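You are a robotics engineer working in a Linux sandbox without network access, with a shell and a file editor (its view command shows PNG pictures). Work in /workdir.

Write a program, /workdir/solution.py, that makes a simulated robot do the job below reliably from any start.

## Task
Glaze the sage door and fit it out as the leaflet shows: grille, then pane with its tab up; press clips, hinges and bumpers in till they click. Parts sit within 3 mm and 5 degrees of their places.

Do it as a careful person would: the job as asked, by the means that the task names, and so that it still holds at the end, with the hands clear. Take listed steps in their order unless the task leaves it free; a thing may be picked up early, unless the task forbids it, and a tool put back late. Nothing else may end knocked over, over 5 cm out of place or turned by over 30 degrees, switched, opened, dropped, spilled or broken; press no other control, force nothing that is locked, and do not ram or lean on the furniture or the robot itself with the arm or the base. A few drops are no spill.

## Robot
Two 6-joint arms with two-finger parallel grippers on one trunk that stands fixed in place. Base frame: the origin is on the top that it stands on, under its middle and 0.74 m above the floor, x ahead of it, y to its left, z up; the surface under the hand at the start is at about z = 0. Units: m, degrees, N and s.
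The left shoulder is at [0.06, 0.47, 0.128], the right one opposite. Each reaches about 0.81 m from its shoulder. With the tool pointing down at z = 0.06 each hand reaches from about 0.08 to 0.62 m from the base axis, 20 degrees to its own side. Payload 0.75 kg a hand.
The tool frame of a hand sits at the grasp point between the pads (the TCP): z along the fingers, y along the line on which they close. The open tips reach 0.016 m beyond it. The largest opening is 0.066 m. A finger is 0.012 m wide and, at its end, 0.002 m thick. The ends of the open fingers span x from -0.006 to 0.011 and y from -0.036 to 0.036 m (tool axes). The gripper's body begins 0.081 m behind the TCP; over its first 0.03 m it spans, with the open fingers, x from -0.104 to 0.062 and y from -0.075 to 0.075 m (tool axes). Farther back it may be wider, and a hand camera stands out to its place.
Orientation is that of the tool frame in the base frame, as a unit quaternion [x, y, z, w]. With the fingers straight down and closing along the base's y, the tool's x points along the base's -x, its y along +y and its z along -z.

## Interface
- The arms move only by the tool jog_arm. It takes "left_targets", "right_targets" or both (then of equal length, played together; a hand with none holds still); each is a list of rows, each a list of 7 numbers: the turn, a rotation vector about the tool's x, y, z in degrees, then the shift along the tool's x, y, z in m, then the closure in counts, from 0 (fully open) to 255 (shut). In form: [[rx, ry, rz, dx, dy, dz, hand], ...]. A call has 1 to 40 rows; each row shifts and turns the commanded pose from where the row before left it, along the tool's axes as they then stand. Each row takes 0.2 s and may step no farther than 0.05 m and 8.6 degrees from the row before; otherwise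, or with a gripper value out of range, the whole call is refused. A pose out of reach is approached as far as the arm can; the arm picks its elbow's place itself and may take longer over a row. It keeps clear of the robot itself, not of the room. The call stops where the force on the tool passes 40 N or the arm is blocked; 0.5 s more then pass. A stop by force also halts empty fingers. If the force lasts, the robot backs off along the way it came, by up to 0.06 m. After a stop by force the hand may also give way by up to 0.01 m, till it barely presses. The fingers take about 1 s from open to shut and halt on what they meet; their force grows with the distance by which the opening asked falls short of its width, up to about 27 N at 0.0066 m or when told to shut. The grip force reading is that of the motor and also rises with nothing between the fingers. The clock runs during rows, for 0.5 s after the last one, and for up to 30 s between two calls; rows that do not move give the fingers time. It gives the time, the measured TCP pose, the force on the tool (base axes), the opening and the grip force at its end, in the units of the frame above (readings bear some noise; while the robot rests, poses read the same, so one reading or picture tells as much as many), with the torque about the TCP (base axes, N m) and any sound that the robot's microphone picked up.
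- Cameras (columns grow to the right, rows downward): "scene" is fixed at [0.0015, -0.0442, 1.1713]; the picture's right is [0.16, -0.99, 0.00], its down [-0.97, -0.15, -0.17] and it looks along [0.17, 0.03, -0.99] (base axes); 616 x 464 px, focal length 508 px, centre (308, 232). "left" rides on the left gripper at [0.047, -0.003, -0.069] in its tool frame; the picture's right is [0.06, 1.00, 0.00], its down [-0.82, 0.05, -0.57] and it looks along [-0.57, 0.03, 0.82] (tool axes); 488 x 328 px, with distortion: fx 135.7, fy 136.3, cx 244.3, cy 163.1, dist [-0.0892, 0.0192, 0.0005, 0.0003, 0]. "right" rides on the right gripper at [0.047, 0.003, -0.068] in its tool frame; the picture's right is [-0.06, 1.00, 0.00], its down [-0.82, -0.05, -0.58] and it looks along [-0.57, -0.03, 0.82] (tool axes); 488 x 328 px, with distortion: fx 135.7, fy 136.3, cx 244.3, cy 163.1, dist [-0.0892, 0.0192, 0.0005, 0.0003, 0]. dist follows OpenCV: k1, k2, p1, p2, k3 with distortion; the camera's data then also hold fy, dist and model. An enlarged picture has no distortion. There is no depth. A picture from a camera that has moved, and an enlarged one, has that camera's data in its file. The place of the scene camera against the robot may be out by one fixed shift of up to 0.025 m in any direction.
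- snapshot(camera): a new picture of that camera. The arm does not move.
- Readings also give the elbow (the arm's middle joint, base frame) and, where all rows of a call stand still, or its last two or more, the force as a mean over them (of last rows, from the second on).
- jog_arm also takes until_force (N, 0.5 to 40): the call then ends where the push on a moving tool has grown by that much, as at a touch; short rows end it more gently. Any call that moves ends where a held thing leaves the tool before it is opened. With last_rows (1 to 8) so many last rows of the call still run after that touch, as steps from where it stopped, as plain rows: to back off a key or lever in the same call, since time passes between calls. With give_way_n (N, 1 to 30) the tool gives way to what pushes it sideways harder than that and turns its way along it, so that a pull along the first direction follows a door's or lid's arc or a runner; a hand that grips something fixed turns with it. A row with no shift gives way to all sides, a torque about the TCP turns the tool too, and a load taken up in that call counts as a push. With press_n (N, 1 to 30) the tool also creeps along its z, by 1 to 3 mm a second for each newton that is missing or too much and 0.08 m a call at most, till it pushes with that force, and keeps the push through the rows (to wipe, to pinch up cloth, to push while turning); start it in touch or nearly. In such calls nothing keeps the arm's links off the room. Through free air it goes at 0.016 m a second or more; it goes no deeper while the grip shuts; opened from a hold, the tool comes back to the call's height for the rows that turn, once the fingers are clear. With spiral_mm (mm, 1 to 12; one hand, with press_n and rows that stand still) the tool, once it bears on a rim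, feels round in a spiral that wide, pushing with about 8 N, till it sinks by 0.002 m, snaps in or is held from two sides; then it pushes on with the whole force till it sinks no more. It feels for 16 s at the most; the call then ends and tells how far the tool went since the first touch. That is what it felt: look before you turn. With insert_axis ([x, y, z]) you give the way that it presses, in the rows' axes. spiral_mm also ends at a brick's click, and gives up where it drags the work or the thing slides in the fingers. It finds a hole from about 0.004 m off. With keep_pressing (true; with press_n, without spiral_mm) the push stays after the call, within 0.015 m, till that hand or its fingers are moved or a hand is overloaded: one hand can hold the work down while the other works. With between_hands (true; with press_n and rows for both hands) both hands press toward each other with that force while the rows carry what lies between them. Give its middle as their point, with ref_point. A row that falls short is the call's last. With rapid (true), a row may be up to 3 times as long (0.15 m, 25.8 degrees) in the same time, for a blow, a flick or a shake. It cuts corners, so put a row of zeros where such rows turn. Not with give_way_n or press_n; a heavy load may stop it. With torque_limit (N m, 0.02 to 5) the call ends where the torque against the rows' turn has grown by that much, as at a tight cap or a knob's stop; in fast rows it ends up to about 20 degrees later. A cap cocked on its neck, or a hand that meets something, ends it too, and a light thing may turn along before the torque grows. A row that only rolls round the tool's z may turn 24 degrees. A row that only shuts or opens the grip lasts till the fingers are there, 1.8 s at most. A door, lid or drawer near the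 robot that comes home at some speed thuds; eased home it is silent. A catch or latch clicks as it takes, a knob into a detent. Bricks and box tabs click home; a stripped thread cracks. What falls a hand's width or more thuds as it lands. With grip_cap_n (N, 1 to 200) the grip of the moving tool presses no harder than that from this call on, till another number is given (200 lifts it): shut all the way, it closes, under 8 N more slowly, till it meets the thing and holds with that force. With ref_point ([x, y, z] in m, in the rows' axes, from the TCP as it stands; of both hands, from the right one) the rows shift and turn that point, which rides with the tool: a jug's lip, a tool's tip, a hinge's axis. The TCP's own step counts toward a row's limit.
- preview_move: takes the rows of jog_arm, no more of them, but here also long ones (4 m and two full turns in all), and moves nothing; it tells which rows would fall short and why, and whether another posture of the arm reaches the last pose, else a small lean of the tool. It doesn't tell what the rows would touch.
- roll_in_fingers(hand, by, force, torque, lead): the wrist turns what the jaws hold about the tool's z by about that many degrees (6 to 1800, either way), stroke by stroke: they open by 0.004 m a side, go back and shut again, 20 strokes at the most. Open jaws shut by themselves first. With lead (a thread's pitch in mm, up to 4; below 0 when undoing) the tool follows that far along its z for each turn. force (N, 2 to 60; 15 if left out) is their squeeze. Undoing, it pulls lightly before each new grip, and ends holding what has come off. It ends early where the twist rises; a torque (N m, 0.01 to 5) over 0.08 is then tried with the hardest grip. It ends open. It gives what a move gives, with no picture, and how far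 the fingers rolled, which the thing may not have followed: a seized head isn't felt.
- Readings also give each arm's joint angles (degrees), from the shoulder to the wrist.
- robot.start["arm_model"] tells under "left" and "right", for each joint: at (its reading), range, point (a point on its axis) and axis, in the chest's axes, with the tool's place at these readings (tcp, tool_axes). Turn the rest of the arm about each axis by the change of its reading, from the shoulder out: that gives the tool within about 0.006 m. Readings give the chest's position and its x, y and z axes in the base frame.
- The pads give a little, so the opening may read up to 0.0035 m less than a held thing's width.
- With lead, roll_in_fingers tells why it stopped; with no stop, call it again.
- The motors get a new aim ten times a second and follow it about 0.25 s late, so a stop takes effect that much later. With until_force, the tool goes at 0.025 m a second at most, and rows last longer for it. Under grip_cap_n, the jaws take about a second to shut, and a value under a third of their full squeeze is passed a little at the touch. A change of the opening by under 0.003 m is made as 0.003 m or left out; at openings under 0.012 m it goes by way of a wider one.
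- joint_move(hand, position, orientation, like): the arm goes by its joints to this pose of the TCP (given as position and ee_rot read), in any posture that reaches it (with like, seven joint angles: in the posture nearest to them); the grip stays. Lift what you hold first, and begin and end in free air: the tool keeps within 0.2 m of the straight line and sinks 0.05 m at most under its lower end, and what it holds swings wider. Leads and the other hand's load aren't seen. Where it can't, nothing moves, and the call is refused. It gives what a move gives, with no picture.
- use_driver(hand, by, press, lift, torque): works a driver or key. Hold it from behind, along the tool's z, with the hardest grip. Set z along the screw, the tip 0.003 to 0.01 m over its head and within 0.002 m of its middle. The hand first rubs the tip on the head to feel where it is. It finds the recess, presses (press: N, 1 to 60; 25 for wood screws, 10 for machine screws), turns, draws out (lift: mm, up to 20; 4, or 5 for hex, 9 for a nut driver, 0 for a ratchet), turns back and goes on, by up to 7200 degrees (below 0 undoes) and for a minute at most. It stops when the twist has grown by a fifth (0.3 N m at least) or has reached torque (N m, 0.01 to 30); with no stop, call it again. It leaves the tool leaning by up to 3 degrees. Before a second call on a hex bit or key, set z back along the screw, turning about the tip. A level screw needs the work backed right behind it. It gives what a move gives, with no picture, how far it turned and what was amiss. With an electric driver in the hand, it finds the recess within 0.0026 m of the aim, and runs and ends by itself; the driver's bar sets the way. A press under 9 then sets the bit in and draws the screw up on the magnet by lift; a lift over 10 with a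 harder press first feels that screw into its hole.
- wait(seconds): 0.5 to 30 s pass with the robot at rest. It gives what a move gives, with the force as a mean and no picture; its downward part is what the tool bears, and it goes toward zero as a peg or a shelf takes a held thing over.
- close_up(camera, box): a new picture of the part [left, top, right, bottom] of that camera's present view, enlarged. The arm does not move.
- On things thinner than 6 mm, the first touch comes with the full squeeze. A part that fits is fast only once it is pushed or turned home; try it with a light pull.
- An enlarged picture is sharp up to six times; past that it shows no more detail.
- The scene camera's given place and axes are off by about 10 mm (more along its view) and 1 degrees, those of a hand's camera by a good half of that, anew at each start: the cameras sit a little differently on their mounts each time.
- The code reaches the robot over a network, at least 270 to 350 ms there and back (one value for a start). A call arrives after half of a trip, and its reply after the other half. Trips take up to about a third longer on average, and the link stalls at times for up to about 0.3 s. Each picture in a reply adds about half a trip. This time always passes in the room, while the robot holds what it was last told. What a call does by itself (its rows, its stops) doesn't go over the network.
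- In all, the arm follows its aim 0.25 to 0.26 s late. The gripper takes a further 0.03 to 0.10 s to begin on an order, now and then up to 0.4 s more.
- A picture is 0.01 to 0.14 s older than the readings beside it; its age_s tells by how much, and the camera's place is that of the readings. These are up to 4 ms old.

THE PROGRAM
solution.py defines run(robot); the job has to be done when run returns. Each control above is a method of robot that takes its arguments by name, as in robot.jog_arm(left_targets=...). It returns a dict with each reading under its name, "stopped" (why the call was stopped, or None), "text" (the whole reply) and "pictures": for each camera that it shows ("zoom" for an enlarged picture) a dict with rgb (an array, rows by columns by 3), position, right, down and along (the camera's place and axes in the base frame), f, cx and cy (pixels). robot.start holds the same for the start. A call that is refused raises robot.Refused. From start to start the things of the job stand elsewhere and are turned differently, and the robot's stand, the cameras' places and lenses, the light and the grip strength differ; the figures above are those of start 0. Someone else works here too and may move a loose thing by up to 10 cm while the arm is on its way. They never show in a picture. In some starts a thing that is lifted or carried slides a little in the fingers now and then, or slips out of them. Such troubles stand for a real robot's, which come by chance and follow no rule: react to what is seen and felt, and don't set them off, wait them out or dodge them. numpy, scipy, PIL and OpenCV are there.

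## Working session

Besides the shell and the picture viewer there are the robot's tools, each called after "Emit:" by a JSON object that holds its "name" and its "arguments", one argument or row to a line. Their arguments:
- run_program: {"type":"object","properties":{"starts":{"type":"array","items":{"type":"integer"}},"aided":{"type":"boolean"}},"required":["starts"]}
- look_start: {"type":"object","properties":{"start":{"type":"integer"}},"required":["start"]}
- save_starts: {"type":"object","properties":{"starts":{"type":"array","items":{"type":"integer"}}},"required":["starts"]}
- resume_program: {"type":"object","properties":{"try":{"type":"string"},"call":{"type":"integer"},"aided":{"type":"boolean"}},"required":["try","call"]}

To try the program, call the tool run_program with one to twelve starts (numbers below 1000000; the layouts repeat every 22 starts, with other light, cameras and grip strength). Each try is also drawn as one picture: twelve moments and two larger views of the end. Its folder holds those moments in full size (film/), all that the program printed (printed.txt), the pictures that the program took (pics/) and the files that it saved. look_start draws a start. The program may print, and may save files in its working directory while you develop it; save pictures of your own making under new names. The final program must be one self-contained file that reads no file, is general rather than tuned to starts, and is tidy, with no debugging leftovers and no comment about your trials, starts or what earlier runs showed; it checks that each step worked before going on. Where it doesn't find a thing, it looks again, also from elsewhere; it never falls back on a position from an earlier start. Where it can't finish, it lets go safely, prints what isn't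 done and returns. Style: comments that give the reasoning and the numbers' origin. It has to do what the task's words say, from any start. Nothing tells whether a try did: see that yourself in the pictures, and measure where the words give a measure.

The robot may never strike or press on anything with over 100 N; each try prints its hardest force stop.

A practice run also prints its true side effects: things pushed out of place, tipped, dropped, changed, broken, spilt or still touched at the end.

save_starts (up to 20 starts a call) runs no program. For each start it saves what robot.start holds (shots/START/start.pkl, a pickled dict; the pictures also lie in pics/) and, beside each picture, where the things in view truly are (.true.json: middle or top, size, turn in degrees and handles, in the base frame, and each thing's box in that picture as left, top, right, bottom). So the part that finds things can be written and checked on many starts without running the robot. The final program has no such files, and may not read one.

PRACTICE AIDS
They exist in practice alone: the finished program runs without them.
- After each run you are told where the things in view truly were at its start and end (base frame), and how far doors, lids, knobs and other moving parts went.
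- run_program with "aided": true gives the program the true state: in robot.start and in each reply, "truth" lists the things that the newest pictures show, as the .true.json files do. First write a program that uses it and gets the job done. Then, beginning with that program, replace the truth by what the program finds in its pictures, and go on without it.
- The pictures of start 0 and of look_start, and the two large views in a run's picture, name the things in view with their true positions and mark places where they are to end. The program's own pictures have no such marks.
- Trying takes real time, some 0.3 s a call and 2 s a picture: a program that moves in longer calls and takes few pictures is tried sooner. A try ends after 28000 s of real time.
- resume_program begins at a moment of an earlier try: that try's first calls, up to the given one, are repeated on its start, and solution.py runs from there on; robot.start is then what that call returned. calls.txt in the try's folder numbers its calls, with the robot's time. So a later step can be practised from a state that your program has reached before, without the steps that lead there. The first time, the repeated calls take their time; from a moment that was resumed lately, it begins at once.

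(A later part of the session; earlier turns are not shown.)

Emit:
{"name": "run_program", "arguments": {
  "starts": [154,155,156,157,158,159,160,161,162,163,164,165],
  "aided": true
}}

```text
start 154: the program ran to its end; ended at 2669 s after 958 calls; force stops 0; side effects: none; picture: runs/041_start154/film.png
truly, at the start (base frame, m): glazing grille middle [0.427, 0.325, 0.025], turned -13.0 degrees; acrylic pane middle [0.468, 0.496, 0.036], turned -13.0 degrees; glazing clip middle [0.406, -0.212, 0.009], turned -149.0 degrees; glazing clip middle [0.358, -0.326, 0.018], turned 125.0 degrees; glazing clip middle [0.144, -0.337, 0.009], turned -29.0 degrees; glazing clip middle [0.276, -0.511, 0.009], turned -132.0 degrees; press-in hinge middle [0.118, -0.236, 0.014], turned -55.0 degrees; press-in hinge middle [0.293, -0.413, 0.023], turned -46.0 degrees; stem bumper middle [0.178, -0.077, 0.006], turned 175.0 degrees; stem bumper middle [0.254, -0.235, 0.015], turned 174.0 degrees; sage door middle [0.335, -0.005, 0.04], turned -90.0 degrees; fittings board middle [0.321, -0.334, 0.014], turned -90.0 degrees; leaflet middle [0.635, -0.132, 0.133], turned -83.0 degrees
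truly, at the end (base frame, m): glazing grille middle [0.334, -0.004, 0.041], turned 90.0 degrees; acrylic pane middle [0.334, -0.004, 0.06], turned 90.0 degrees; glazing clip middle [0.414, -0.004, 0.05], turned 151.0 degrees; glazing clip middle [0.504, 0.018, 0.008], turned -155.0 degrees; glazing clip middle [0.334, 0.12, 0.05], turned -164.0 degrees; glazing clip middle [0.334, -0.129, 0.05], turned -126.0 degrees; press-in hinge middle [0.455, 0.096, 0.057], turned -90.0 degrees; press-in hinge middle [0.455, -0.104, 0.057], turned -90.0 degrees; stem bumper middle [0.231, -0.152, 0.051], turned -141.0 degrees; stem bumper middle [0.231, 0.144, 0.051], turned 40.0 degrees; glazing rest middle [0.448, 0.41, 0.011], turned -103.0 degrees; fittings board middle [0.318, -0.338, 0.014], turned -90.0 degrees
GIVEN UP clip a clip is nowhere to be seen
All parts are in place. 958 calls 390 s cpu

start 155: the program ran to its end; ended at 2583 s after 1002 calls; force stops 0; side effects: gd bumper2 on the floor; picture: runs/041_start155/film.png
truly, at the start (base frame, m): glazing grille middle [0.349, 0.414, 0.025], turned -6.0 degrees; acrylic pane middle [0.367, 0.589, 0.036], turned -6.0 degrees; glazing clip middle [0.232, -0.252, 0.018], turned 79.0 degrees; glazing clip middle [0.132, 0.042, 0.009], turned 65.0 degrees; glazing clip middle [0.133, -0.333, 0.009], turned -148.0 degrees; glazing clip middle [0.364, -0.223, 0.018], turned 61.0 degrees; press-in hinge middle [0.439, -0.227, 0.023], turned 160.0 degrees; press-in hinge middle [0.132, -0.064, 0.014], turned 51.0 degrees; stem bumper middle [0.302, -0.342, 0.015], turned -27.0 degrees; stem bumper middle [0.378, -0.383, 0.015], turned -3.0 degrees; sage door middle [0.335, 0.095, 0.04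], turned -90.0 degrees; fittings board middle [0.359, -0.275, 0.014], turned -104.0 degrees; leaflet middle [0.642, 0.119, 0.133], turned -85.0 degrees
truly, at the end (base frame, m): glazing grille middle [0.337, 0.096, 0.041], turned 90.0 degrees; acrylic pane middle [0.336, 0.095, 0.06], turned -90.0 degrees; glazing clip middle [0.336, 0.22, 0.05], turned 79.0 degrees; glazing clip middle [0.256, 0.096, 0.05], turned 124.0 degrees; glazing clip middle [0.335, -0.029, 0.05], turned 17.0 degrees; glazing clip middle [0.415, 0.095, 0.05], turned 134.0 degrees; press-in hinge middle [0.457, 0.195, 0.057], turned -90.0 degrees; press-in hinge middle [0.456, -0.005, 0.057], turned -90.0 degrees; stem bumper middle [0.233, 0.244, 0.051], turned -38.0 degrees; stem bumper middle [-0.091, 0.094, -0.733], turned 162.0 degrees; glazing rest middle [0.358, 0.501, 0.011], turned -96.0 degrees; fittings board middle [0.359, -0.275, 0.014], turned -104.0 degrees; sage door middle [0.336, 0.096, 0.04], turned -90.0 degrees
GIVEN UP bumper a bumper is nowhere to be seen
All parts are in place. 1002 calls 433 s cpu

start 156: the program ran to its end; ended at 2139 s after 841 calls; force stops 0; side effects: none; picture: runs/041_start156/film.png
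truly, at the start (base frame, m): glazing grille middle [0.291, 0.311, 0.025], turned -6.0 degrees; acrylic pane middle [0.308, 0.486, 0.036], turned -6.0 degrees; glazing clip middle [0.263, -0.275, 0.018], turned 104.0 degrees; glazing clip middle [0.121, -0.058, 0.009], turned 164.0 degrees; glazing clip middle [0.462, -0.412, 0.009], turned -5.0 degrees; glazing clip middle [0.133, -0.285, 0.009], turned -139.0 degrees; press-in hinge middle [0.359, -0.274, 0.023], turned 152.0 degrees; press-in hinge middle [0.254, -0.408, 0.023], turned -3.0 degrees; stem bumper middle [0.368, 0.005, 0.018], turned 40.0 degrees; stem bumper middle [0.325, -0.502, 0.006], turned -93.0 degrees; sage door middle [0.335, -0.005, 0.04], turned -90.0 degrees; fittings board middle [0.315, -0.34, 0.014], turned -90.0 degrees; leaflet middle [0.634, 0.055, 0.133], turned -83.0 degrees; glazing rest middle [0.3, 0.398, 0.011], turned -96.0 degrees
truly, at the end (base frame, m): glazing grille middle [0.336, -0.005, 0.041], turned -90.0 degrees; acrylic pane middle [0.335, -0.004, 0.06], turned 90.0 degrees; glazing clip middle [0.415, -0.004, 0.05], turned -1.0 degrees; glazing clip middle [0.256, -0.004, 0.05], turned 176.0 degrees; glazing clip middle [0.335, -0.129, 0.05], turned -5.0 degrees; glazing clip middle [0.335, 0.12, 0.05], turned 117.0 degrees; press-in hinge middle [0.456, 0.096, 0.057], turned -90.0 degrees; press-in hinge middle [0.456, -0.104, 0.057], turned -90.0 degrees; stem bumper middle [0.232, 0.144, 0.051], turned -87.0 degrees; stem bumper middle [0.232, -0.152, 0.051], turned 90.0 degrees; glazing rest middle [0.3, 0.398, 0.011], turned -96.0 degrees; fittings board middle [0.315, -0.34, 0.014], turned -90.0 degrees
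All parts are in place. 841 calls 222 s cpu

start 157: the program ran to its end; ended at 2553 s after 961 calls; force stops 0; side effects: none; picture: runs/041_start157/film.png
truly, at the start (base frame, m): glazing grille middle [0.384, 0.417, 0.025], turned 11.0 degrees; acrylic pane middle [0.35, 0.59, 0.036], turned 11.0 degrees; glazing clip middle [0.203, -0.406, 0.009], turned 45.0 degrees; glazing clip middle [0.14, -0.248, 0.009], turned -102.0 degrees; glazing clip middle [0.357, -0.119, 0.009], turned 51.0 degrees; glazing clip middle [0.424, -0.265, 0.018], turned 60.0 degrees; press-in hinge middle [0.333, -0.319, 0.023], turned -117.0 degrees; press-in hinge middle [0.155, -0.157, 0.015], turned 88.0 degrees; stem bumper middle [0.534, -0.376, 0.006], turned 17.0 degrees; stem bumper middle [0.14, -0.217, 0.006], turned -96.0 degrees; sage door middle [0.335, 0.095, 0.04], turned -90.0 degrees; fittings board middle [0.315, -0.24, 0.014], turned -90.0 degrees; leaflet middle [0.643, 0.154, 0.133], turned -88.0 degrees
truly, at the end (base frame, m): glazing grille middle [0.336, 0.095, 0.041], turned 90.0 degrees; acrylic pane middle [0.336, 0.094, 0.06], turned 90.0 degrees; glazing clip middle [0.415, 0.095, 0.05], turned -111.0 degrees; glazing clip middle [0.256, 0.095, 0.05], turned -57.0 degrees; glazing clip middle [0.335, 0.22, 0.05], turned -149.0 degrees; glazing clip middle [0.336, -0.029, 0.05], turned -107.0 degrees; press-in hinge middle [0.456, 0.195, 0.057], turned -90.0 degrees; press-in hinge middle [0.457, -0.004, 0.057], turned -90.0 degrees; stem bumper middle [0.233, -0.053, 0.051], turned 42.0 degrees; stem bumper middle [0.232, 0.243, 0.051], turned 21.0 degrees; glazing rest middle [0.367, 0.503, 0.011], turned -79.0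 degrees; fittings board middle [0.315, -0.24, 0.014], turned -90.0 degrees; sage door middle [0.336, 0.095, 0.04], turned -90.0 degrees
All parts are in place. 961 calls 698 s cpu

start 158: the program ran to its end; ended at 3371 s after 1204 calls; force stops 0; side effects: none; picture: runs/041_start158/film.png
truly, at the start (base frame, m): glazing grille middle [0.32, 0.485, 0.025], turned -1.0 degrees; acrylic pane middle [0.323, 0.661, 0.036], turned -1.0 degrees; glazing clip middle [0.078, -0.057, 0.009], turned -137.0 degrees; glazing clip middle [0.084, -0.123, 0.009], turned 169.0 degrees; glazing clip middle [0.091, -0.228, 0.009], turned -116.0 degrees; glazing clip middle [0.18, -0.198, 0.018], turned 108.0 degrees; press-in hinge middle [0.217, -0.409, 0.014], turned 134.0 degrees; press-in hinge middle [0.466, -0.143, 0.014], turned 6.0 degrees; sage door middle [0.285, 0.145, 0.04], turned -90.0 degrees; fittings board middle [0.265, -0.19, 0.014], turned -90.0 degrees; leaflet middle [0.581, 0.189, 0.133], turned -93.0 degrees
truly, at the end (base frame, m): glazing grille middle [0.285, 0.144, 0.041], turned 90.0 degrees; acrylic pane middle [0.284, 0.145, 0.06], turned 90.0 degrees; glazing clip middle [0.364, 0.144, 0.051], turned 0.0 degrees; glazing clip middle [0.283, 0.02, 0.05], turned -144.0 degrees; glazing clip middle [0.285, 0.269, 0.05], turned -84.0 degrees; glazing clip middle [0.205, 0.145, 0.05], turned -66.0 degrees; press-in hinge middle [0.405, 0.043, 0.057], turned -91.0 degrees; press-in hinge middle [0.406, 0.244, 0.057], turned -90.0 degrees; stem bumper middle [0.148, -0.011, 0.02], turned -163.0 degrees; glazing rest middle [0.322, 0.573, 0.011], turned -91.0 degrees; fittings board middle [0.265, -0.19, 0.014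], turned -90.0 degrees; sage door middle [0.284, 0.144, 0.04], turned -90.0 degrees; leaflet middle [0.581, 0.189, 0.133], turned -93.0 degrees
GIVEN UP bumper a bumper is nowhere to be seen
GIVEN UP bumper fitting a bumper fails again and again
All parts are in place. 1204 calls 719 s cpu

start 159: the program ran to its end; ended at 2580 s after 946 calls; force stops 0; side effects: none; picture: runs/041_start159/film.png
truly, at the start (base frame, m): glazing grille middle [0.355, 0.448, 0.025], turned 25.0 degrees; acrylic pane middle [0.28, 0.606, 0.036], turned 25.0 degrees; glazing clip middle [0.137, -0.048, 0.009], turned 48.0 degrees; glazing clip middle [0.133, -0.272, 0.009], turned 83.0 degrees; glazing clip middle [0.127, -0.317, 0.009], turned 31.0 degrees; glazing clip middle [0.117, -0.203, 0.009], turned 65.0 degrees; press-in hinge middle [0.468, -0.181, 0.015], turned -141.0 degrees; press-in hinge middle [0.258, -0.384, 0.016], turned -86.0 degrees; stem bumper middle [0.314, -0.35, 0.015], turned 89.0 degrees; sage door middle [0.335, 0.095, 0.04], turned -90.0 degrees; fittings board middle [0.319, -0.255, 0.014], turned -84.0 degrees; leaflet middle [0.642, -0.013, 0.133], turned -88.0 degrees
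truly, at the end (base frame, m): glazing grille middle [0.336, 0.094, 0.041], turned 90.0 degrees; acrylic pane middle [0.336, 0.094, 0.06], turned 90.0 degrees; glazing clip middle [0.336, -0.03, 0.05], turned -97.0 degrees; glazing clip middle [0.335, 0.219, 0.05], turned 141.0 degrees; glazing clip middle [0.256, 0.094, 0.05], turned 118.0 degrees; glazing clip middle [0.415, 0.095, 0.05], turned -146.0 degrees; press-in hinge middle [0.499, 0.191, 0.018], turned -2.0 degrees; press-in hinge middle [0.456, 0.195, 0.057], turned -90.0 degrees; stem bumper middle [0.232, 0.242, 0.051], turned -32.0 degrees; stem bumper middle [-0.007, -0.103, 0.008], turned -172.0 degrees; glazing rest middle [0.317, 0.527, 0.011], turned -65.0 degrees; fittings board middle [0.318, -0.255, 0.014], turned -84.0 degrees; sage door middle [0.336, 0.095, 0.04], turned -90.0 degrees
GIVEN UP hinge fitting a hinge fails again and again
GIVEN UP bumper fitting a bumper fails again and again
All parts are in place. 946 calls 747 s cpu

start 160: the program ran to its end; ended at 1684 s after 701 calls; force stops 0; side effects: none; picture: runs/041_start160/film.png
truly, at the start (base frame, m): glazing grille middle [0.351, 0.322, 0.025], turned 6.0 degrees; acrylic pane middle [0.334, 0.497, 0.036], turned 6.0 degrees; glazing clip middle [0.353, -0.456, 0.009], turned 113.0 degrees; glazing clip middle [0.141, -0.339, 0.009], turned 26.0 degrees; glazing clip middle [0.3, -0.237, 0.018], turned -14.0 degrees; glazing clip middle [0.225, -0.479, 0.009], turned -80.0 degrees; press-in hinge middle [0.45, -0.351, 0.016], turned 105.0 degrees; press-in hinge middle [0.098, -0.174, 0.014], turned -163.0 degrees; stem bumper middle [0.353, -0.112, 0.018], turned 114.0 degrees;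 stem bumper middle [0.027, -0.217, 0.006], turned 123.0 degrees; glazing rest middle [0.342, 0.409, 0.011], turned -84.0 degrees; fittings board middle [0.315, -0.34, 0.014], turned -90.0 degrees
truly, at the end (base frame, m): glazing grille middle [0.336, -0.007, 0.041], turned 90.0 degrees; acrylic pane middle [0.335, -0.005, 0.06], turned 90.0 degrees; glazing clip middle [0.335, 0.119, 0.05], turned 8.0 degrees; glazing clip middle [0.335, -0.13, 0.05], turned -33.0 degrees; glazing clip middle [0.415, -0.006, 0.05], turned -162.0 degrees; glazing clip middle [0.256, -0.006, 0.05], turned -111.0 degrees; press-in hinge middle [0.456, 0.094, 0.057], turned -90.0 degrees; press-in hinge middle [0.456, -0.106, 0.057], turned -90.0 degrees; stem bumper middle [0.232, -0.154, 0.051], turned -121.0 degrees; stem bumper middle [0.232, 0.142, 0.051], turned -122.0 degrees; glazing rest middle [0.342, 0.409, 0.011], turned -84.0 degrees; fittings board middle [0.315, -0.34, 0.014], turned -90.0 degrees
All parts are in place. 701 calls 297 s cpu

start 161: the program ran to its end; ended at 4208 s after 1475 calls; force stops 0; side effects: gd hinge1 is still touched; picture: runs/041_start161/film.png
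truly, at the start (base frame, m): glazing grille middle [0.404, 0.428, 0.025], turned 16.0 degrees; acrylic pane middle [0.355, 0.597, 0.036], turned 16.0 degrees; glazing clip middle [0.131, -0.279, 0.009], turned 54.0 degrees; glazing clip middle [0.463, -0.133, 0.009], turned 9.0 degrees; glazing clip middle [0.347, -0.258, 0.018], turned 165.0 degrees; glazing clip middle [0.163, -0.354, 0.009], turned -158.0 degrees; press-in hinge middle [0.157, -0.153, 0.016], turned -133.0 degrees; press-in hinge middle [0.441, -0.279, 0.023], turned 101.0 degrees; stem bumper middle [0.351, -0.402, 0.006], turned -128.0 degrees; stem bumper middle [0.197, -0.047, 0.018], turned 142.0 degrees; fittings board middle [0.315, -0.24, 0.014], turned -90.0 degrees; glazing rest middle [0.38, 0.512, 0.011], turned -74.0 degrees; sage door middle [0.335, 0.095, 0.04], turned -90.0 degrees
truly, at the end (base frame, m): glazing grille middle [0.334, 0.096, 0.041], turned 90.0 degrees; acrylic pane middle [0.335, 0.095, 0.06], turned 90.0 degrees; glazing clip middle [0.335, -0.029, 0.05], turned -110.0 degrees; glazing clip middle [0.484, -0.18, 0.009], turned 35.0 degrees; glazing clip middle [0.334, 0.22, 0.05], turned 9.0 degrees; glazing clip middle [0.436, -0.003, 0.046], turned 165.0 degrees; press-in hinge middle [0.357, 0.471, 0.222], turned -90.0 degrees; press-in hinge middle [0.455, 0.196, 0.057], turned -90.0 degrees; stem bumper middle [0.351, -0.402, 0.006], turned -128.0 degrees; stem bumper middle [0.197, -0.047, 0.018], turned 142.0 degrees; glazing rest middle [0.38, 0.512, 0.011], turned -74.0 degrees; fittings board middle [0.316, -0.237, 0.014], turned -91.0 degrees; sage door middle [0.335, 0.096, 0.04], turned -90.0 degrees
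GIVEN UP clip fitting a clip fails again and again
GIVEN UP clip fitting a clip fails again and again
) < 6: return call(**k)
                                                 ~~~~^^^^^
  File "solution.py", line 2208, in call
    if r.get('time', 0) > s.cap: s.cap += 300; raise TimeoutError('dev cap')
                                               ^^^^^^^^^^^^^^^^^^^^^^^^^^^^^
TimeoutError: dev cap

Not in place: hinge, bumper, bumper 1475 calls 1465 s cpu

start 162: the program ran to its end; ended at 1952 s after 744 calls; force stops 0; side effects: none; picture: runs/041_start162/film.png
truly, at the start (base frame, m): glazing grille middle [0.238, 0.218, 0.025], turned -18.0 degrees; acrylic pane middle [0.291, 0.385, 0.036], turned -18.0 degrees; glazing clip middle [0.117, -0.151, 0.009], turned -121.0 degrees; glazing clip middle [0.189, -0.317, 0.009], turned -21.0 degrees; glazing clip middle [0.311, -0.557, 0.009], turned 113.0 degrees; glazing clip middle [0.223, -0.603, 0.009], turned 30.0 degrees; press-in hinge middle [0.033, -0.291, 0.014], turned 54.0 degrees; press-in hinge middle [0.386, -0.482, 0.023], turned -178.0 degrees; stem bumper middle [0.232, -0.361, 0.015], turned 170.0 degrees; fittings board middle [0.315, -0.44, 0.014], turned -90.0 degrees; glazing rest middle [0.265, 0.301, 0.011], turned -108.0 degrees; sage door middle [0.335, -0.105, 0.04], turned -90.0 degrees
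truly, at the end (base frame, m): glazing grille middle [0.334, -0.103, 0.041], turned 90.0 degrees; acrylic pane middle [0.334, -0.103, 0.06], turned 90.0 degrees; glazing clip middle [0.334, 0.02, 0.05], turned 178.0 degrees; glazing clip middle [0.255, -0.104, 0.05], turned 98.0 degrees; glazing clip middle [0.335, -0.229, 0.05], turned 45.0 degrees; glazing clip middle [0.414, -0.104, 0.05], turned 165.0 degrees; press-in hinge middle [0.456, -0.204, 0.057], turned -90.0 degrees; press-in hinge middle [0.455, -0.004, 0.057], turned -90.0 degrees; stem bumper middle [0.231, 0.043, 0.051], turned -135.0 degrees; stem bumper middle [0.232, -0.253, 0.051], turned -52.0 degrees; fittings board middle [0.315, -0.44, 0.014], turned -90.0 degrees; glazing rest middle [0.265, 0.301, 0.011], turned -108.0 degrees; sage door middle [0.334, -0.104, 0.04], turned -90.0 degrees
All parts are in place. 744 calls 424 s cpu

start 163: the program ran to its end; ended at 1753 s after 721 calls; force stops 0; side effects: none; picture: runs/041_start163/film.png
truly, at the start (base frame, m): glazing grille middle [0.319, 0.396, 0.025], turned -18.0 degrees; acrylic pane middle [0.373, 0.563, 0.036], turned -18.0 degrees; glazing clip middle [0.462, -0.225, 0.009], turned -4.0 degrees; glazing clip middle [0.156, -0.203, 0.009], turned 61.0 degrees; glazing clip middle [0.304, -0.408, 0.009], turned 23.0 degrees; glazing clip middle [0.153, -0.156, 0.009], turned -123.0 degrees; press-in hinge middle [0.37, -0.395, 0.016], turned 0.0 degrees; press-in hinge middle [0.481, -0.362, 0.014], turned -76.0 degrees; stem bumper middle [0.062, -0.173, 0.006], turned -53.0 degrees; stem bumper middle [0.31, -0.243, 0.016], turned -70.0 degrees; sage door middle [0.335, 0.045, 0.04],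 turned -90.0 degrees; fittings board middle [0.315, -0.29, 0.014], turned -90.0 degrees; leaflet middle [0.613, 0.057, 0.133], turned -90.0 degrees
truly, at the end (base frame, m): glazing grille middle [0.335, 0.044, 0.041], turned 90.0 degrees; acrylic pane middle [0.334, 0.044, 0.06], turned -90.0 degrees; glazing clip middle [0.255, 0.045, 0.05], turned 107.0 degrees; glazing clip middle [0.414, 0.044, 0.05], turned -45.0 degrees; glazing clip middle [0.334, -0.08, 0.05], turned 24.0 degrees; glazing clip middle [0.335, 0.169, 0.05], turned 176.0 degrees; press-in hinge middle [0.456, 0.144, 0.057], turned -90.0 degrees; press-in hinge middle [0.455, -0.056, 0.057], turned -90.0 degrees; stem bumper middle [0.231, -0.103, 0.051], turned 95.0 degrees; stem bumper middle [0.232, 0.193, 0.051], turned 136.0 degrees; glazing rest middle [0.346, 0.48, 0.011], turned -108.0 degrees; fittings board middle [0.315, -0.29, 0.014], turned -90.0 degrees
All parts are in place. 721 calls 294 s cpu

start 164: the program ran to its end; ended at 1624 s after 661 calls; force stops 0; side effects: none; picture: runs/041_start164/film.png
truly, at the start (base frame, m): glazing grille middle [0.333, 0.209, 0.025], turned -9.0 degrees; acrylic pane middle [0.361, 0.383, 0.036], turned -9.0 degrees; glazing clip middle [0.418, -0.556, 0.009], turned -115.0 degrees; glazing clip middle [0.297, -0.369, 0.018], turned 13.0 degrees; glazing clip middle [0.13, -0.187, 0.009], turned -26.0 degrees; glazing clip middle [0.338, -0.513, 0.018], turned 38.0 degrees; press-in hinge middle [0.447, -0.41, 0.025], turned 40.0 degrees; press-in hinge middle [0.256, -0.619, 0.014], turned 25.0 degrees; stem bumper middle [0.166, -0.606, 0.006], turned -18.0 degrees; stem bumper middle [0.249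, -0.326, 0.008], turned 95.0 degrees; fittings board middle [0.315, -0.44, 0.014], turned -90.0 degrees; glazing rest middle [0.347, 0.296, 0.011], turned -99.0 degrees
truly, at the end (base frame, m): glazing grille middle [0.335, -0.107, 0.041], turned 90.0 degrees; acrylic pane middle [0.335, -0.106, 0.06], turned 90.0 degrees; glazing clip middle [0.334, -0.23, 0.05], turned -116.0 degrees; glazing clip middle [0.414, -0.106, 0.05], turned 13.0 degrees; glazing clip middle [0.255, -0.106, 0.05], turned -27.0 degrees; glazing clip middle [0.334, 0.019, 0.05], turned -57.0 degrees; press-in hinge middle [0.455, -0.206, 0.057], turned -90.0 degrees; press-in hinge middle [0.455, -0.006, 0.057], turned -90.0 degrees; stem bumper middle [0.231, -0.254, 0.051], turned -20.0 degrees; fittings board middle [0.315, -0.439, 0.014], turned -90.0 degrees; glazing rest middle [0.347, 0.296, 0.011], turned -99.0 degrees; sage door middle [0.334, -0.106, 0.04], turned -90.0 degrees
All parts are in place. 661 calls 278 s cpu

start 165: the program ran to its end; ended at 770 s after 240 calls; force stops 0; side effects: none; picture: runs/041_start165/film.png
truly, at the start (base frame, m): glazing grille middle [0.357, 0.424, 0.025], turned 25.0 degrees; acrylic pane middle [0.282, 0.583, 0.036], turned 25.0 degrees; glazing clip middle [0.299, -0.368, 0.009], turned -28.0 degrees; glazing clip middle [0.185, -0.366, 0.009], turned 110.0 degrees; glazing clip middle [0.303, -0.122, 0.013], turned 62.0 degrees; glazing clip middle [0.254, -0.34, 0.018], turned -70.0 degrees; press-in hinge middle [0.031, -0.169, 0.014], turned 40.0 degrees; press-in hinge middle [0.355, -0.244, 0.023], turned 50.0 degrees; stem bumper middle [0.284, 0.133, 0.018], turned -90.0 degrees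; sage door middle [0.335, 0.095, 0.04], turned -90.0 degrees; fittings board middle [0.315, -0.24, 0.014], turned -90.0 degrees; leaflet middle [0.636, 0.015, 0.133], turned -94.0 degrees
truly, at the end (base frame, m): glazing grille middle [0.357, 0.424, 0.025], turned 25.0 degrees; acrylic pane middle [0.282, 0.583, 0.036], turned 25.0 degrees; glazing clip middle [0.299, -0.368, 0.009], turned -28.0 degrees; glazing clip middle [0.185, -0.366, 0.009], turned 110.0 degrees; glazing clip middle [0.303, -0.122, 0.013], turned 62.0 degrees; glazing clip middle [0.254, -0.34, 0.018], turned -70.0 degrees; press-in hinge middle [0.031, -0.169, 0.014], turned 40.0 degrees; press-in hinge middle [0.355, -0.244, 0.023], turned 50.0 degrees; stem bumper middle [0.274, 0.194, 0.019], turned -1.0 degrees; stem bumper middle [0.474, -0.383, 0.006], turned -154.0 degrees; glazing rest middle [0.319, 0.503, 0.011], turned -65.0 degrees; fittings board middle [0.315, -0.24, 0.014], turned -90.0 degrees; sage door middle [0.335, 0.095, 0.04], turned -90.0 degrees
y", line 2285, in _persist3
    try: return _persist(s, what, step, *a, until=until)
                ~~~~~~~~^^^^^^^^^^^^^^^^^^^^^^^^^^^^^^^^
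  File "solution.py", line 1218, in persist
    raise DeadEnd(f"{what} fails again and again")
<run_path>.DeadEnd: clearing the opening fails again and again

Not in place: grille, pane, clip, clip, clip, clip, hinge, hinge, bumper, bumper 240 calls 140 s cpu
```

```bash
cd /workdir; ls; wc -l src/*; ls runs | tail -15
```

```text
build.py
data
dev.py
exp1.py
exp2.py
exp3.py
exp4.py
exp5.py
exp6.py
exp7.py
exp_bend.py
exp_cal.py
exph.py
expr.py
lg.sh
lib.py
mk.sh
mont.py
pics
runs
shots
show.py
solution.py
src
start0
stress.py
stress2.py
stress3.py
tmp
vw.py
   134 src/a_geometry.py
   148 src/b_fit.py
   106 src/c_door.py
   101 src/ca_shapes.py
   178 src/cb_find.py
    67 src/d_room.py
   367 src/e_arm.py
    75 src/f_calibration.py
   151 src/g_cell.py
   138 src/h_parts.py
   171 src/i_stock.py
   154 src/j_plan.py
   255 src/k_hands.py
   145 src/l_job.py
  2190 total
040_start151
040_start152
040_start153
041_start154
041_start155
041_start156
041_start157
041_start158
041_start159
041_start160
041_start161
041_start162
041_start163
041_start164
041_start165
```

```bash
cd /workdir; cat src/i_stock.py src/l_job.py
```

```text
# ---------------------------------------------------------------- taking stock

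# Spots to look at from high up. Each look takes in a square of 0.25 m; together, all the arms reach.
STATIONS = [np.array([x, y, 0.01]) for x in (0.10, 0.28, 0.46) for y in np.arange(-0.6, 0.7, 0.18)]


def fused(a, b):
    """The pose that best suits two fits from different postures, which agree to about 1 mm."""
    weights = [np.linalg.inv(4 * np.linalg.inv(fit.information + np.diag(1 / spread(20, 30) ** 2))
                             + np.diag(spread(0.7, 1) ** 2)) for fit in (a, b)]
    return stepped(a.T, np.linalg.solve(sum(weights), weights[1] @ step_between(a.T, b.T)))


class Stock(Cell):
    """The cell with what is known of the parts in it."""

    def __init__(self, robot):
        super().__init__(robot)
        self.seats, self.parts = seats(), []
        self.lost = np.zeros(3)         # where a search is to begin: mostly where a part last went missing
        self.strayed = set()            # the kinds of which a part has gone missing, so that it may have fallen
        self.failures = []              # tool poses in which the fingers did not get a part, or not get it home

    def record(self, part, T):
        part.T = T
        if part not in self.parts:
            self.parts.append(part)
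        self.room.put(part, T, part.kind.boxes)

    def forget(self, part):
        if part in self.parts:
            self.lost = np.r_[part.middle[:2], 0.02]
            self.strayed.add(part.kind)
            self.parts.remove(part)
            del self.room.boxes[part]

    def missing(self, kind):
        return sum(seat.kind is kind for seat in self.seats) - sum(part.kind is kind for part in self.parts)

    def failure_cost(self, hand):
        """High for a tool pose whose fingers come down as they did in a failure."""
        return sum(12 * np.exp(-(degrees_between(hand[:3, 1] * np.sign(hand[:3, 1] @ T[:3, 1]), T[:3, 1]) / 35) ** 2
                               - (degrees_between(hand[:3, 2], T[:3, 2]) / 50) ** 2
                               - (norm(apply(hand, TIP) - apply(T, TIP)) / 0.015) ** 2)
                   for T in self.failures if norm(T[:3, 3] - hand[:3, 3]) < 0.05)

    def over_door(self, spot, half=DOOR_HALF):
        return bool((abs(apply(inv(self.door), spot)[:2]) < half).all())

    def arm_for(self, spot):
        """The nearer arm, with some preference for one that is out already."""
        return min(self.arms, key=lambda arm: norm(spot - arm.shoulder) - 0.06 * (not self.parked(arm)))

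    def view_of(self, arm, kind, T, half=None):
        """A close picture of a part at about pose T."""
        middle = apply(T, kind.middle)
        view = arm.look(middle, half or max(0.025, 1.1 * kind.radius))
        if kind in FITTINGS:
            self.mask_door(view, middle[2] > DOOR_TOP - DOOR_THICK)
        return view

    def mask_door(self, view, raised):
        """For what lies on the door, marks the grille behind it; for what lies lower, masks the door."""
        glazed = self.seats[0].part
        if not raised:
            hide_door(view, self.door, [SLAB] if glazed else FRAME)
            view.glass = view.glass & False
        elif glazed:
            view.bars = GRILLE.mask(view, glazed.T, 2) > 0
            view.glass = (view.outline(GRILLE.points, glazed.T) > view.hidden) & ~view.bars

    def hide_parts(self, view, but=None):
        for part in self.parts:
            if part is not but and part.kind is not grille:
                view.hidden |= part.kind.shape.mask(view, part.T, 2)

    def look_closely(self, kind, T, distance, swing, tilt):
        """A close picture of a part at about pose T by the nearer arm, or else by the other."""
        at = apply(T, kind.middle)
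        for arm in sorted(self.arms, key=lambda arm: arm is not self.arm_for(at)):
            if self.look_from(arm, at, distance + 0.4 * kind.radius, heading(at - arm.shoulder) + swing, tilt):
                return self.view_of(arm, kind, T, max(0.035, 1.2 * kind.radius))
        return None

    def examine(self, part):
        """Looks closely from two sides, and records the part if it is there, or else forgets it.
        One that is expected at the spot needs less proof than a new one."""
        kind, T = part.kind, part.T
        good = kind.good * (0.7 if part in self.parts else 1)
        if kind in GLAZING:             # the table reaches 0.2 m beyond the glazing, and the wall is beyond that
            self.room.fence_walls(T[1, 3] + 0.17)
        views, fits = [], []
        for how, reach in (((0.09, 0, 0), 0.015), ((0.06, 80, 15), 0.008)):
            view = self.look_closely(kind, T, *how)
            if view is None:
                return self.forget(part)
            fit = identify(view, kind, kind in self.strayed, apply(T, kind.middle), reach)
            say('  examine', kind.name, view.arm.robot.n, fit.merit, fit.share, P6(fit.T)); keep(view, kind.name + '_ex', T=fit.T)   #dev
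            if not views and fit.merit < 0.55 * kind.good:
                return self.forget(part)
            views, fits, T = views + [view], fits + [fit], fit.T
        # Each look's answer is put to the other look.
        pairs = [(fit, improve([view], kind, fit.T, 3, 5, 2)) for fit, view in zip(fits, views[::-1])]
        a, b = max(pairs, key=lambda pair: pair[0].merit + pair[1].merit)
        T = fused(a, b)
        say('  examined', kind.name, [(round(p.merit, 2), round(q.merit, 2)) for p, q in pairs], P6(T))   #dev
        if (a.merit + b.merit) / 2 < good or not self.plausible(kind, apply(T, kind.middle), part):
            return self.forget(part)
        self.record(part, T)
        return True

    def plausible(self, kind, spot, but=None):
        """Whether a part that isn't yet known could be at this spot. Larger parts have bits and
        shadows that look like smaller ones."""
        rivals = [part for part in self.parts if part is not but and part.kind.radius >= kind.radius
                  and (part.kind in FITTINGS) == (kind in FITTINGS)]
        return (self.room.gap(spot, only=["pole", "arms' feet", "leaflet"]) > 0.002
                and self.room.gap(spot, only=rivals) > 0.003)

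    def scan(self, at, kinds, swing=0, tilt=-5, distance=0.27):
        """Fits to all that looks like these kinds round a spot, on the table or on the door."""
        arm = self.arm_for(at)
        if not self.look_from(arm, at, distance, heading(at - arm.shoulder) + swing, tilt):
            return []
        view, found = arm.look(at, 0.125 + 0.03 * (kinds[0] in GLAZING)), []
        self.hide_parts(view)
        for raised in (True, False) if self.over_door(at, np.add(DOOR_HALF, 0.12)) else (False,):
            self.mask_door(view, raised)
            keep(view, 'scan', at=at) if raised or not self.over_door(at, np.add(DOOR_HALF, 0.12)) else 0   #dev
            for kind in kinds:
                def wanted(spot):
                    on_this_level = self.over_door(spot) if raised else self.room.gap(spot, only=["door"]) > 0.002
                    return on_this_level and self.plausible(kind, spot)
                centre = np.r_[at[:2], kind.level + raised * (0.03 if kind in GLAZING else 0.044)]
                fallen = kind in self.strayed and norm(at - self.lost) < 0.2
                found += [(kind, fit) for fit in sightings(view, kind, fallen, centre, 0.14, wanted)]
        say('scan', arm.robot.n, at, [(k.name, round(f.merit, 2), *(f.T[:3, 3] * 1e3).round().astype(int).tolist()) for k, f in found if f.merit > .3])   #dev
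        return found

    def follow_up(self, leads, least):
        """Examines the leads that have this share of a good merit, hinges first as they have
        bits that look like the smaller parts. Returns the others."""
        for kind, fit in sorted(leads, key=lambda lead: -lead[1].merit - 0.2 * (lead[0] is hinge)):
            spot = apply(fit.T, kind.middle)
            if fit.merit >= least * kind.good and self.missing(kind) and self.plausible(kind, spot):
                self.examine(Part(kind, fit.T))
        return [(kind, fit) for kind, fit in leads if fit.merit < least * kind.good]

    def find(self, kinds, near):
        """Searches outward from a spot till all parts of these kinds are known."""
        if not any(map(self.missing, kinds)):
            return
        stations = sorted([near] + [at for at in STATIONS if self.room.gap(at, only=["arms' feet"]) > -0.03],
                          key=lambda at: norm(at - near))
        walls = [(apply(self.door, (x, y, -0.03)), heading((x, y, 0))) for x in (-0.05, 0.05) for y in (-0.08, 0.08)]
        for reach, swing in ((0.48, 0), (0.48, 110), (2, -70), (2, 180)):
            leads = []
            looks = [(at, swing) for at in stations if norm(at - near) < reach]
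            if not self.seats[0].part:  # the open frame hides what lies along its inner walls
                looks += [(at, yaw - heading(at - self.arm_for(at).shoulder), 15, 0.12) for at, yaw in walls]
            for at, *how in looks:
                wanted = [kind for kind in kinds if self.missing(kind)]
                if not wanted:
                    return
                leads += self.follow_up(self.scan(at, wanted, *how), 1.0)
            self.follow_up(leads, 0.65)
        for kind in kinds:
            if self.missing(kind):
                raise DeadEnd(f"a {kind.name} is nowhere to be seen")


# ---------------------------------------------------------------- the job

class Job(Stock):

    def carry(self, part, start, end, into_seat):
        """Takes a part along one leg. Returns whether that went as planned."""
        carry = Carry(self, part, start)
        say('LEG', part.kind.name, start.arm.side, start.arm.robot.n, 'costs', start.cost, end.cost, P6(start.T), 'tilts', [round(degrees_between((h.T @ h.grip.pose)[:3, 2], -Z)) for h in (start, end)], 'w', start.grip.width, 'to', P6(end.T), into_seat)   #dev
        try:
            carry.pick()
            (carry.insert if into_seat else carry.put_down)(end.T)
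            return True
        except Trouble as trouble:
            print(f"Trying again, as {trouble}.")
            say('TROUBLE', start.arm.robot.n, trouble)   #dev
            self.persist(f"putting the {part.kind.name} back", carry.break_off, until=lambda: carry.over)
            return False

    def shut_in(self):
        """The fittings that lie inside the frame, where the grille would shut them in."""
        return [part for part in self.parts
                if part.kind in FITTINGS and self.over_door(part.middle) and part.middle[2] < DOOR_TOP]

    def clear_opening(self):
        """Finds the fittings, and moves one that is inside the frame onto it."""
        self.find(FITTINGS, self.lost)
        for part in self.shut_in()[:1]:
            cost, start, end = Planner(self, part).aside()
            if cost < np.inf:
                self.carry(part, start, end, False)
            if part in self.parts:
                self.examine(part)

    def sits(self, part, T):
        """Whether a part, as last seen, lies in the seat at T, or stands in it ready to be pressed.

        Its height tells that, as only the seat lets it down so far. Sideways, the door's play
        in its jig (1.5 mm) adds to the part's own and to the calibration's error."""
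        x, kind = step_between(T, part.T), part.kind
        facing = abs(wrapped(np.radians(heading((inv(T) @ part.T)[:3, 0])) * 360 / kind.symmetry)) * kind.symmetry / 360
        say('  sits?', kind.name, D6(T, part.T), np.degrees(facing))   #dev
        return (norm(x[:2]) < 0.0042 and part.T[2, 3] - T[2, 3] < (0.0018 if kind in GLAZING else kind.entry - 0.001)
                and degrees_between(part.T[:3, 2], Z) < 10 and (kind.round or facing < np.radians(3)))

    def pressing_pose(self, top, part):
        """An arm and its pose with the shut fingertips on this spot, as upright as they can be there."""
        fingers, options = finger_shape(0)[60:], []
        for arm in self.arms:
            for yaw in range(0, 360, 15):
                for tilt in range(-30, 31, 5):
                    # Leaning fingertips bear with their lower edge, so that goes over the stem.
                    hand = hand_pose(top, yaw, tilt) @ shift(-0.0045 * np.sign(tilt), 0, 0)
                    q = arm.joints_for(up(0.03) @ hand)
                    if arm.margin(q) > 5 and self.room.gap(apply(hand, np.vstack([fingers, BODY])), [part]) > 0.008:
                        slant = tilt * (1.3 - 0.3 * abs(np.cos(np.radians(yaw - heading(top - arm.shoulder)))))
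                        strain = max(0, 20 - arm.margin(q)) + 4 * stretch_cost(q, 0)
                        detour = 6 * self.parked(arm) + np.degrees(norm(step_between(arm.pose, hand)[3:])) / 60
                        options.append((abs(slant) + strain + detour + self.failure_cost(hand), arm, hand))
        if not options:
            raise OutOfReach(f"no arm can press on the {part.kind.name}")
        return min(options, key=lambda option: option[0])[1:]

    def press_home(self, part, T):
        """Presses a fitting that stands in the seat at T till it clicks."""
        kind = part.kind
        top = (0.001, 0, kind.body.points[:, 2].max())
        arm, hand = self.pressing_pose(apply(T, top), part)
        self.use(arm).grip(0, now=False)
        arm.travel(up(0.035) @ hand)
        view = self.view_of(arm, kind, part.T)
        fit = improve([view], kind, part.T, 2, 2)
        say('  before press', arm.side, arm.robot.n, degrees_between(hand[:3, 2], -Z), fit.merit, D6(part.T, fit.T)); keep(view, kind.name + '_bp', T=fit.T)   #dev
        if fit.merit < 0.6 * kind.good:
            return False
        hand = shift(apply(part.T, top) - apply(T, top)) @ hand
        arm.move(up(0.006) @ hand, 0.008)
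        arm.heard = ""
        arm.lower(up(-0.002) @ hand)
        clicked = arm.push((24, 30, 35), "snap")
        if not clicked:
            self.failures.append(hand)
        arm.move(up(0.03) @ hand, 0.008, touching=True)
        return clicked

    def advance(self, seat):
        """Takes the next step toward having a part fast in this seat."""
        kind, T = seat.kind, self.door @ seat.T
        self.find([kind], self.lost)
        free = [part for part in self.parts if part.kind is kind and not part.seat]
        part = next((part for part in free if self.sits(part, T)), None)
        if part is None:
            plans = [(*Planner(self, part).toward(T), part) for part in free]
            cost, start, end, last, part = min(plans, key=lambda plan: plan[0])
            if cost == np.inf:
                for other in [other for other in self.parts if not other.seat]:  # itself, or what seems to hem it in
                    if any(norm(other.middle - part.middle) < 0.06 for part in free):
                        self.examine(other)
                raise Trouble(f"no hand can take a {kind.name} as it lies")
            if self.carry(part, start, end, last) and last and kind in FITTINGS:
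                return                  # it is looked at before it is pressed
        elif kind in GLAZING or part.clicked or self.press_home(part, T):
            seat.part, part.seat = part, seat
            return self.record(part, T)
        if part in self.parts:
            self.examine(part)

    def work(self):
        if not self.calibration.sightings:   #dev
            self.set_up(); save_state(self)   #dev
        # The glazing lies on the left and the fittings on the right.
        self.persist("looking for the glazing", self.find, GLAZING, np.array([0.35, 0.42, 0.01]))
        self.lost = np.array([0.3, -0.25, 0.01])
        self.persist("clearing the opening", self.clear_opening,
                     until=lambda: not any(map(self.missing, FITTINGS)) and not self.shut_in())
        for seat in self.seats:
            say('SEAT', seat.kind.name, seat.T[:2, 3] * 1e3); save_state(self)   #dev
            self.persist(f"fitting a {seat.kind.name}", self.advance, seat, until=lambda: seat.part)

    def stand_clear(self, arm):
        """Sets down whatever the arm still holds right where it is, and parks the arm."""
        if len(arm.load):
            T = arm.pose
            while self.room.gap(apply(T, arm.shape())) > 0.001:
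                T = up(-0.001) @ T
            arm.move(T, 0.004, touching=True, until_force=10)
            arm.grip(arm.width + 0.012)
            arm.load = arm.load[:0]
        self.park(arm)


def run(robot):
    job = Job(robot)
    try:
        job.set_up()
        job.work()
    except (DeadEnd, robot.Refused) as reason:
        print(f"Stopped, as {reason}.")
    finally:
        for arm in job.arms:
            with contextlib.suppress(DeadEnd, robot.Refused):
                job.persist("standing clear", job.stand_clear, arm)
        left = [seat.kind.name for seat in job.seats if not seat.part]
        print("Not in place: " + ", ".join(left) + "." if left else "All parts are in place.")
```

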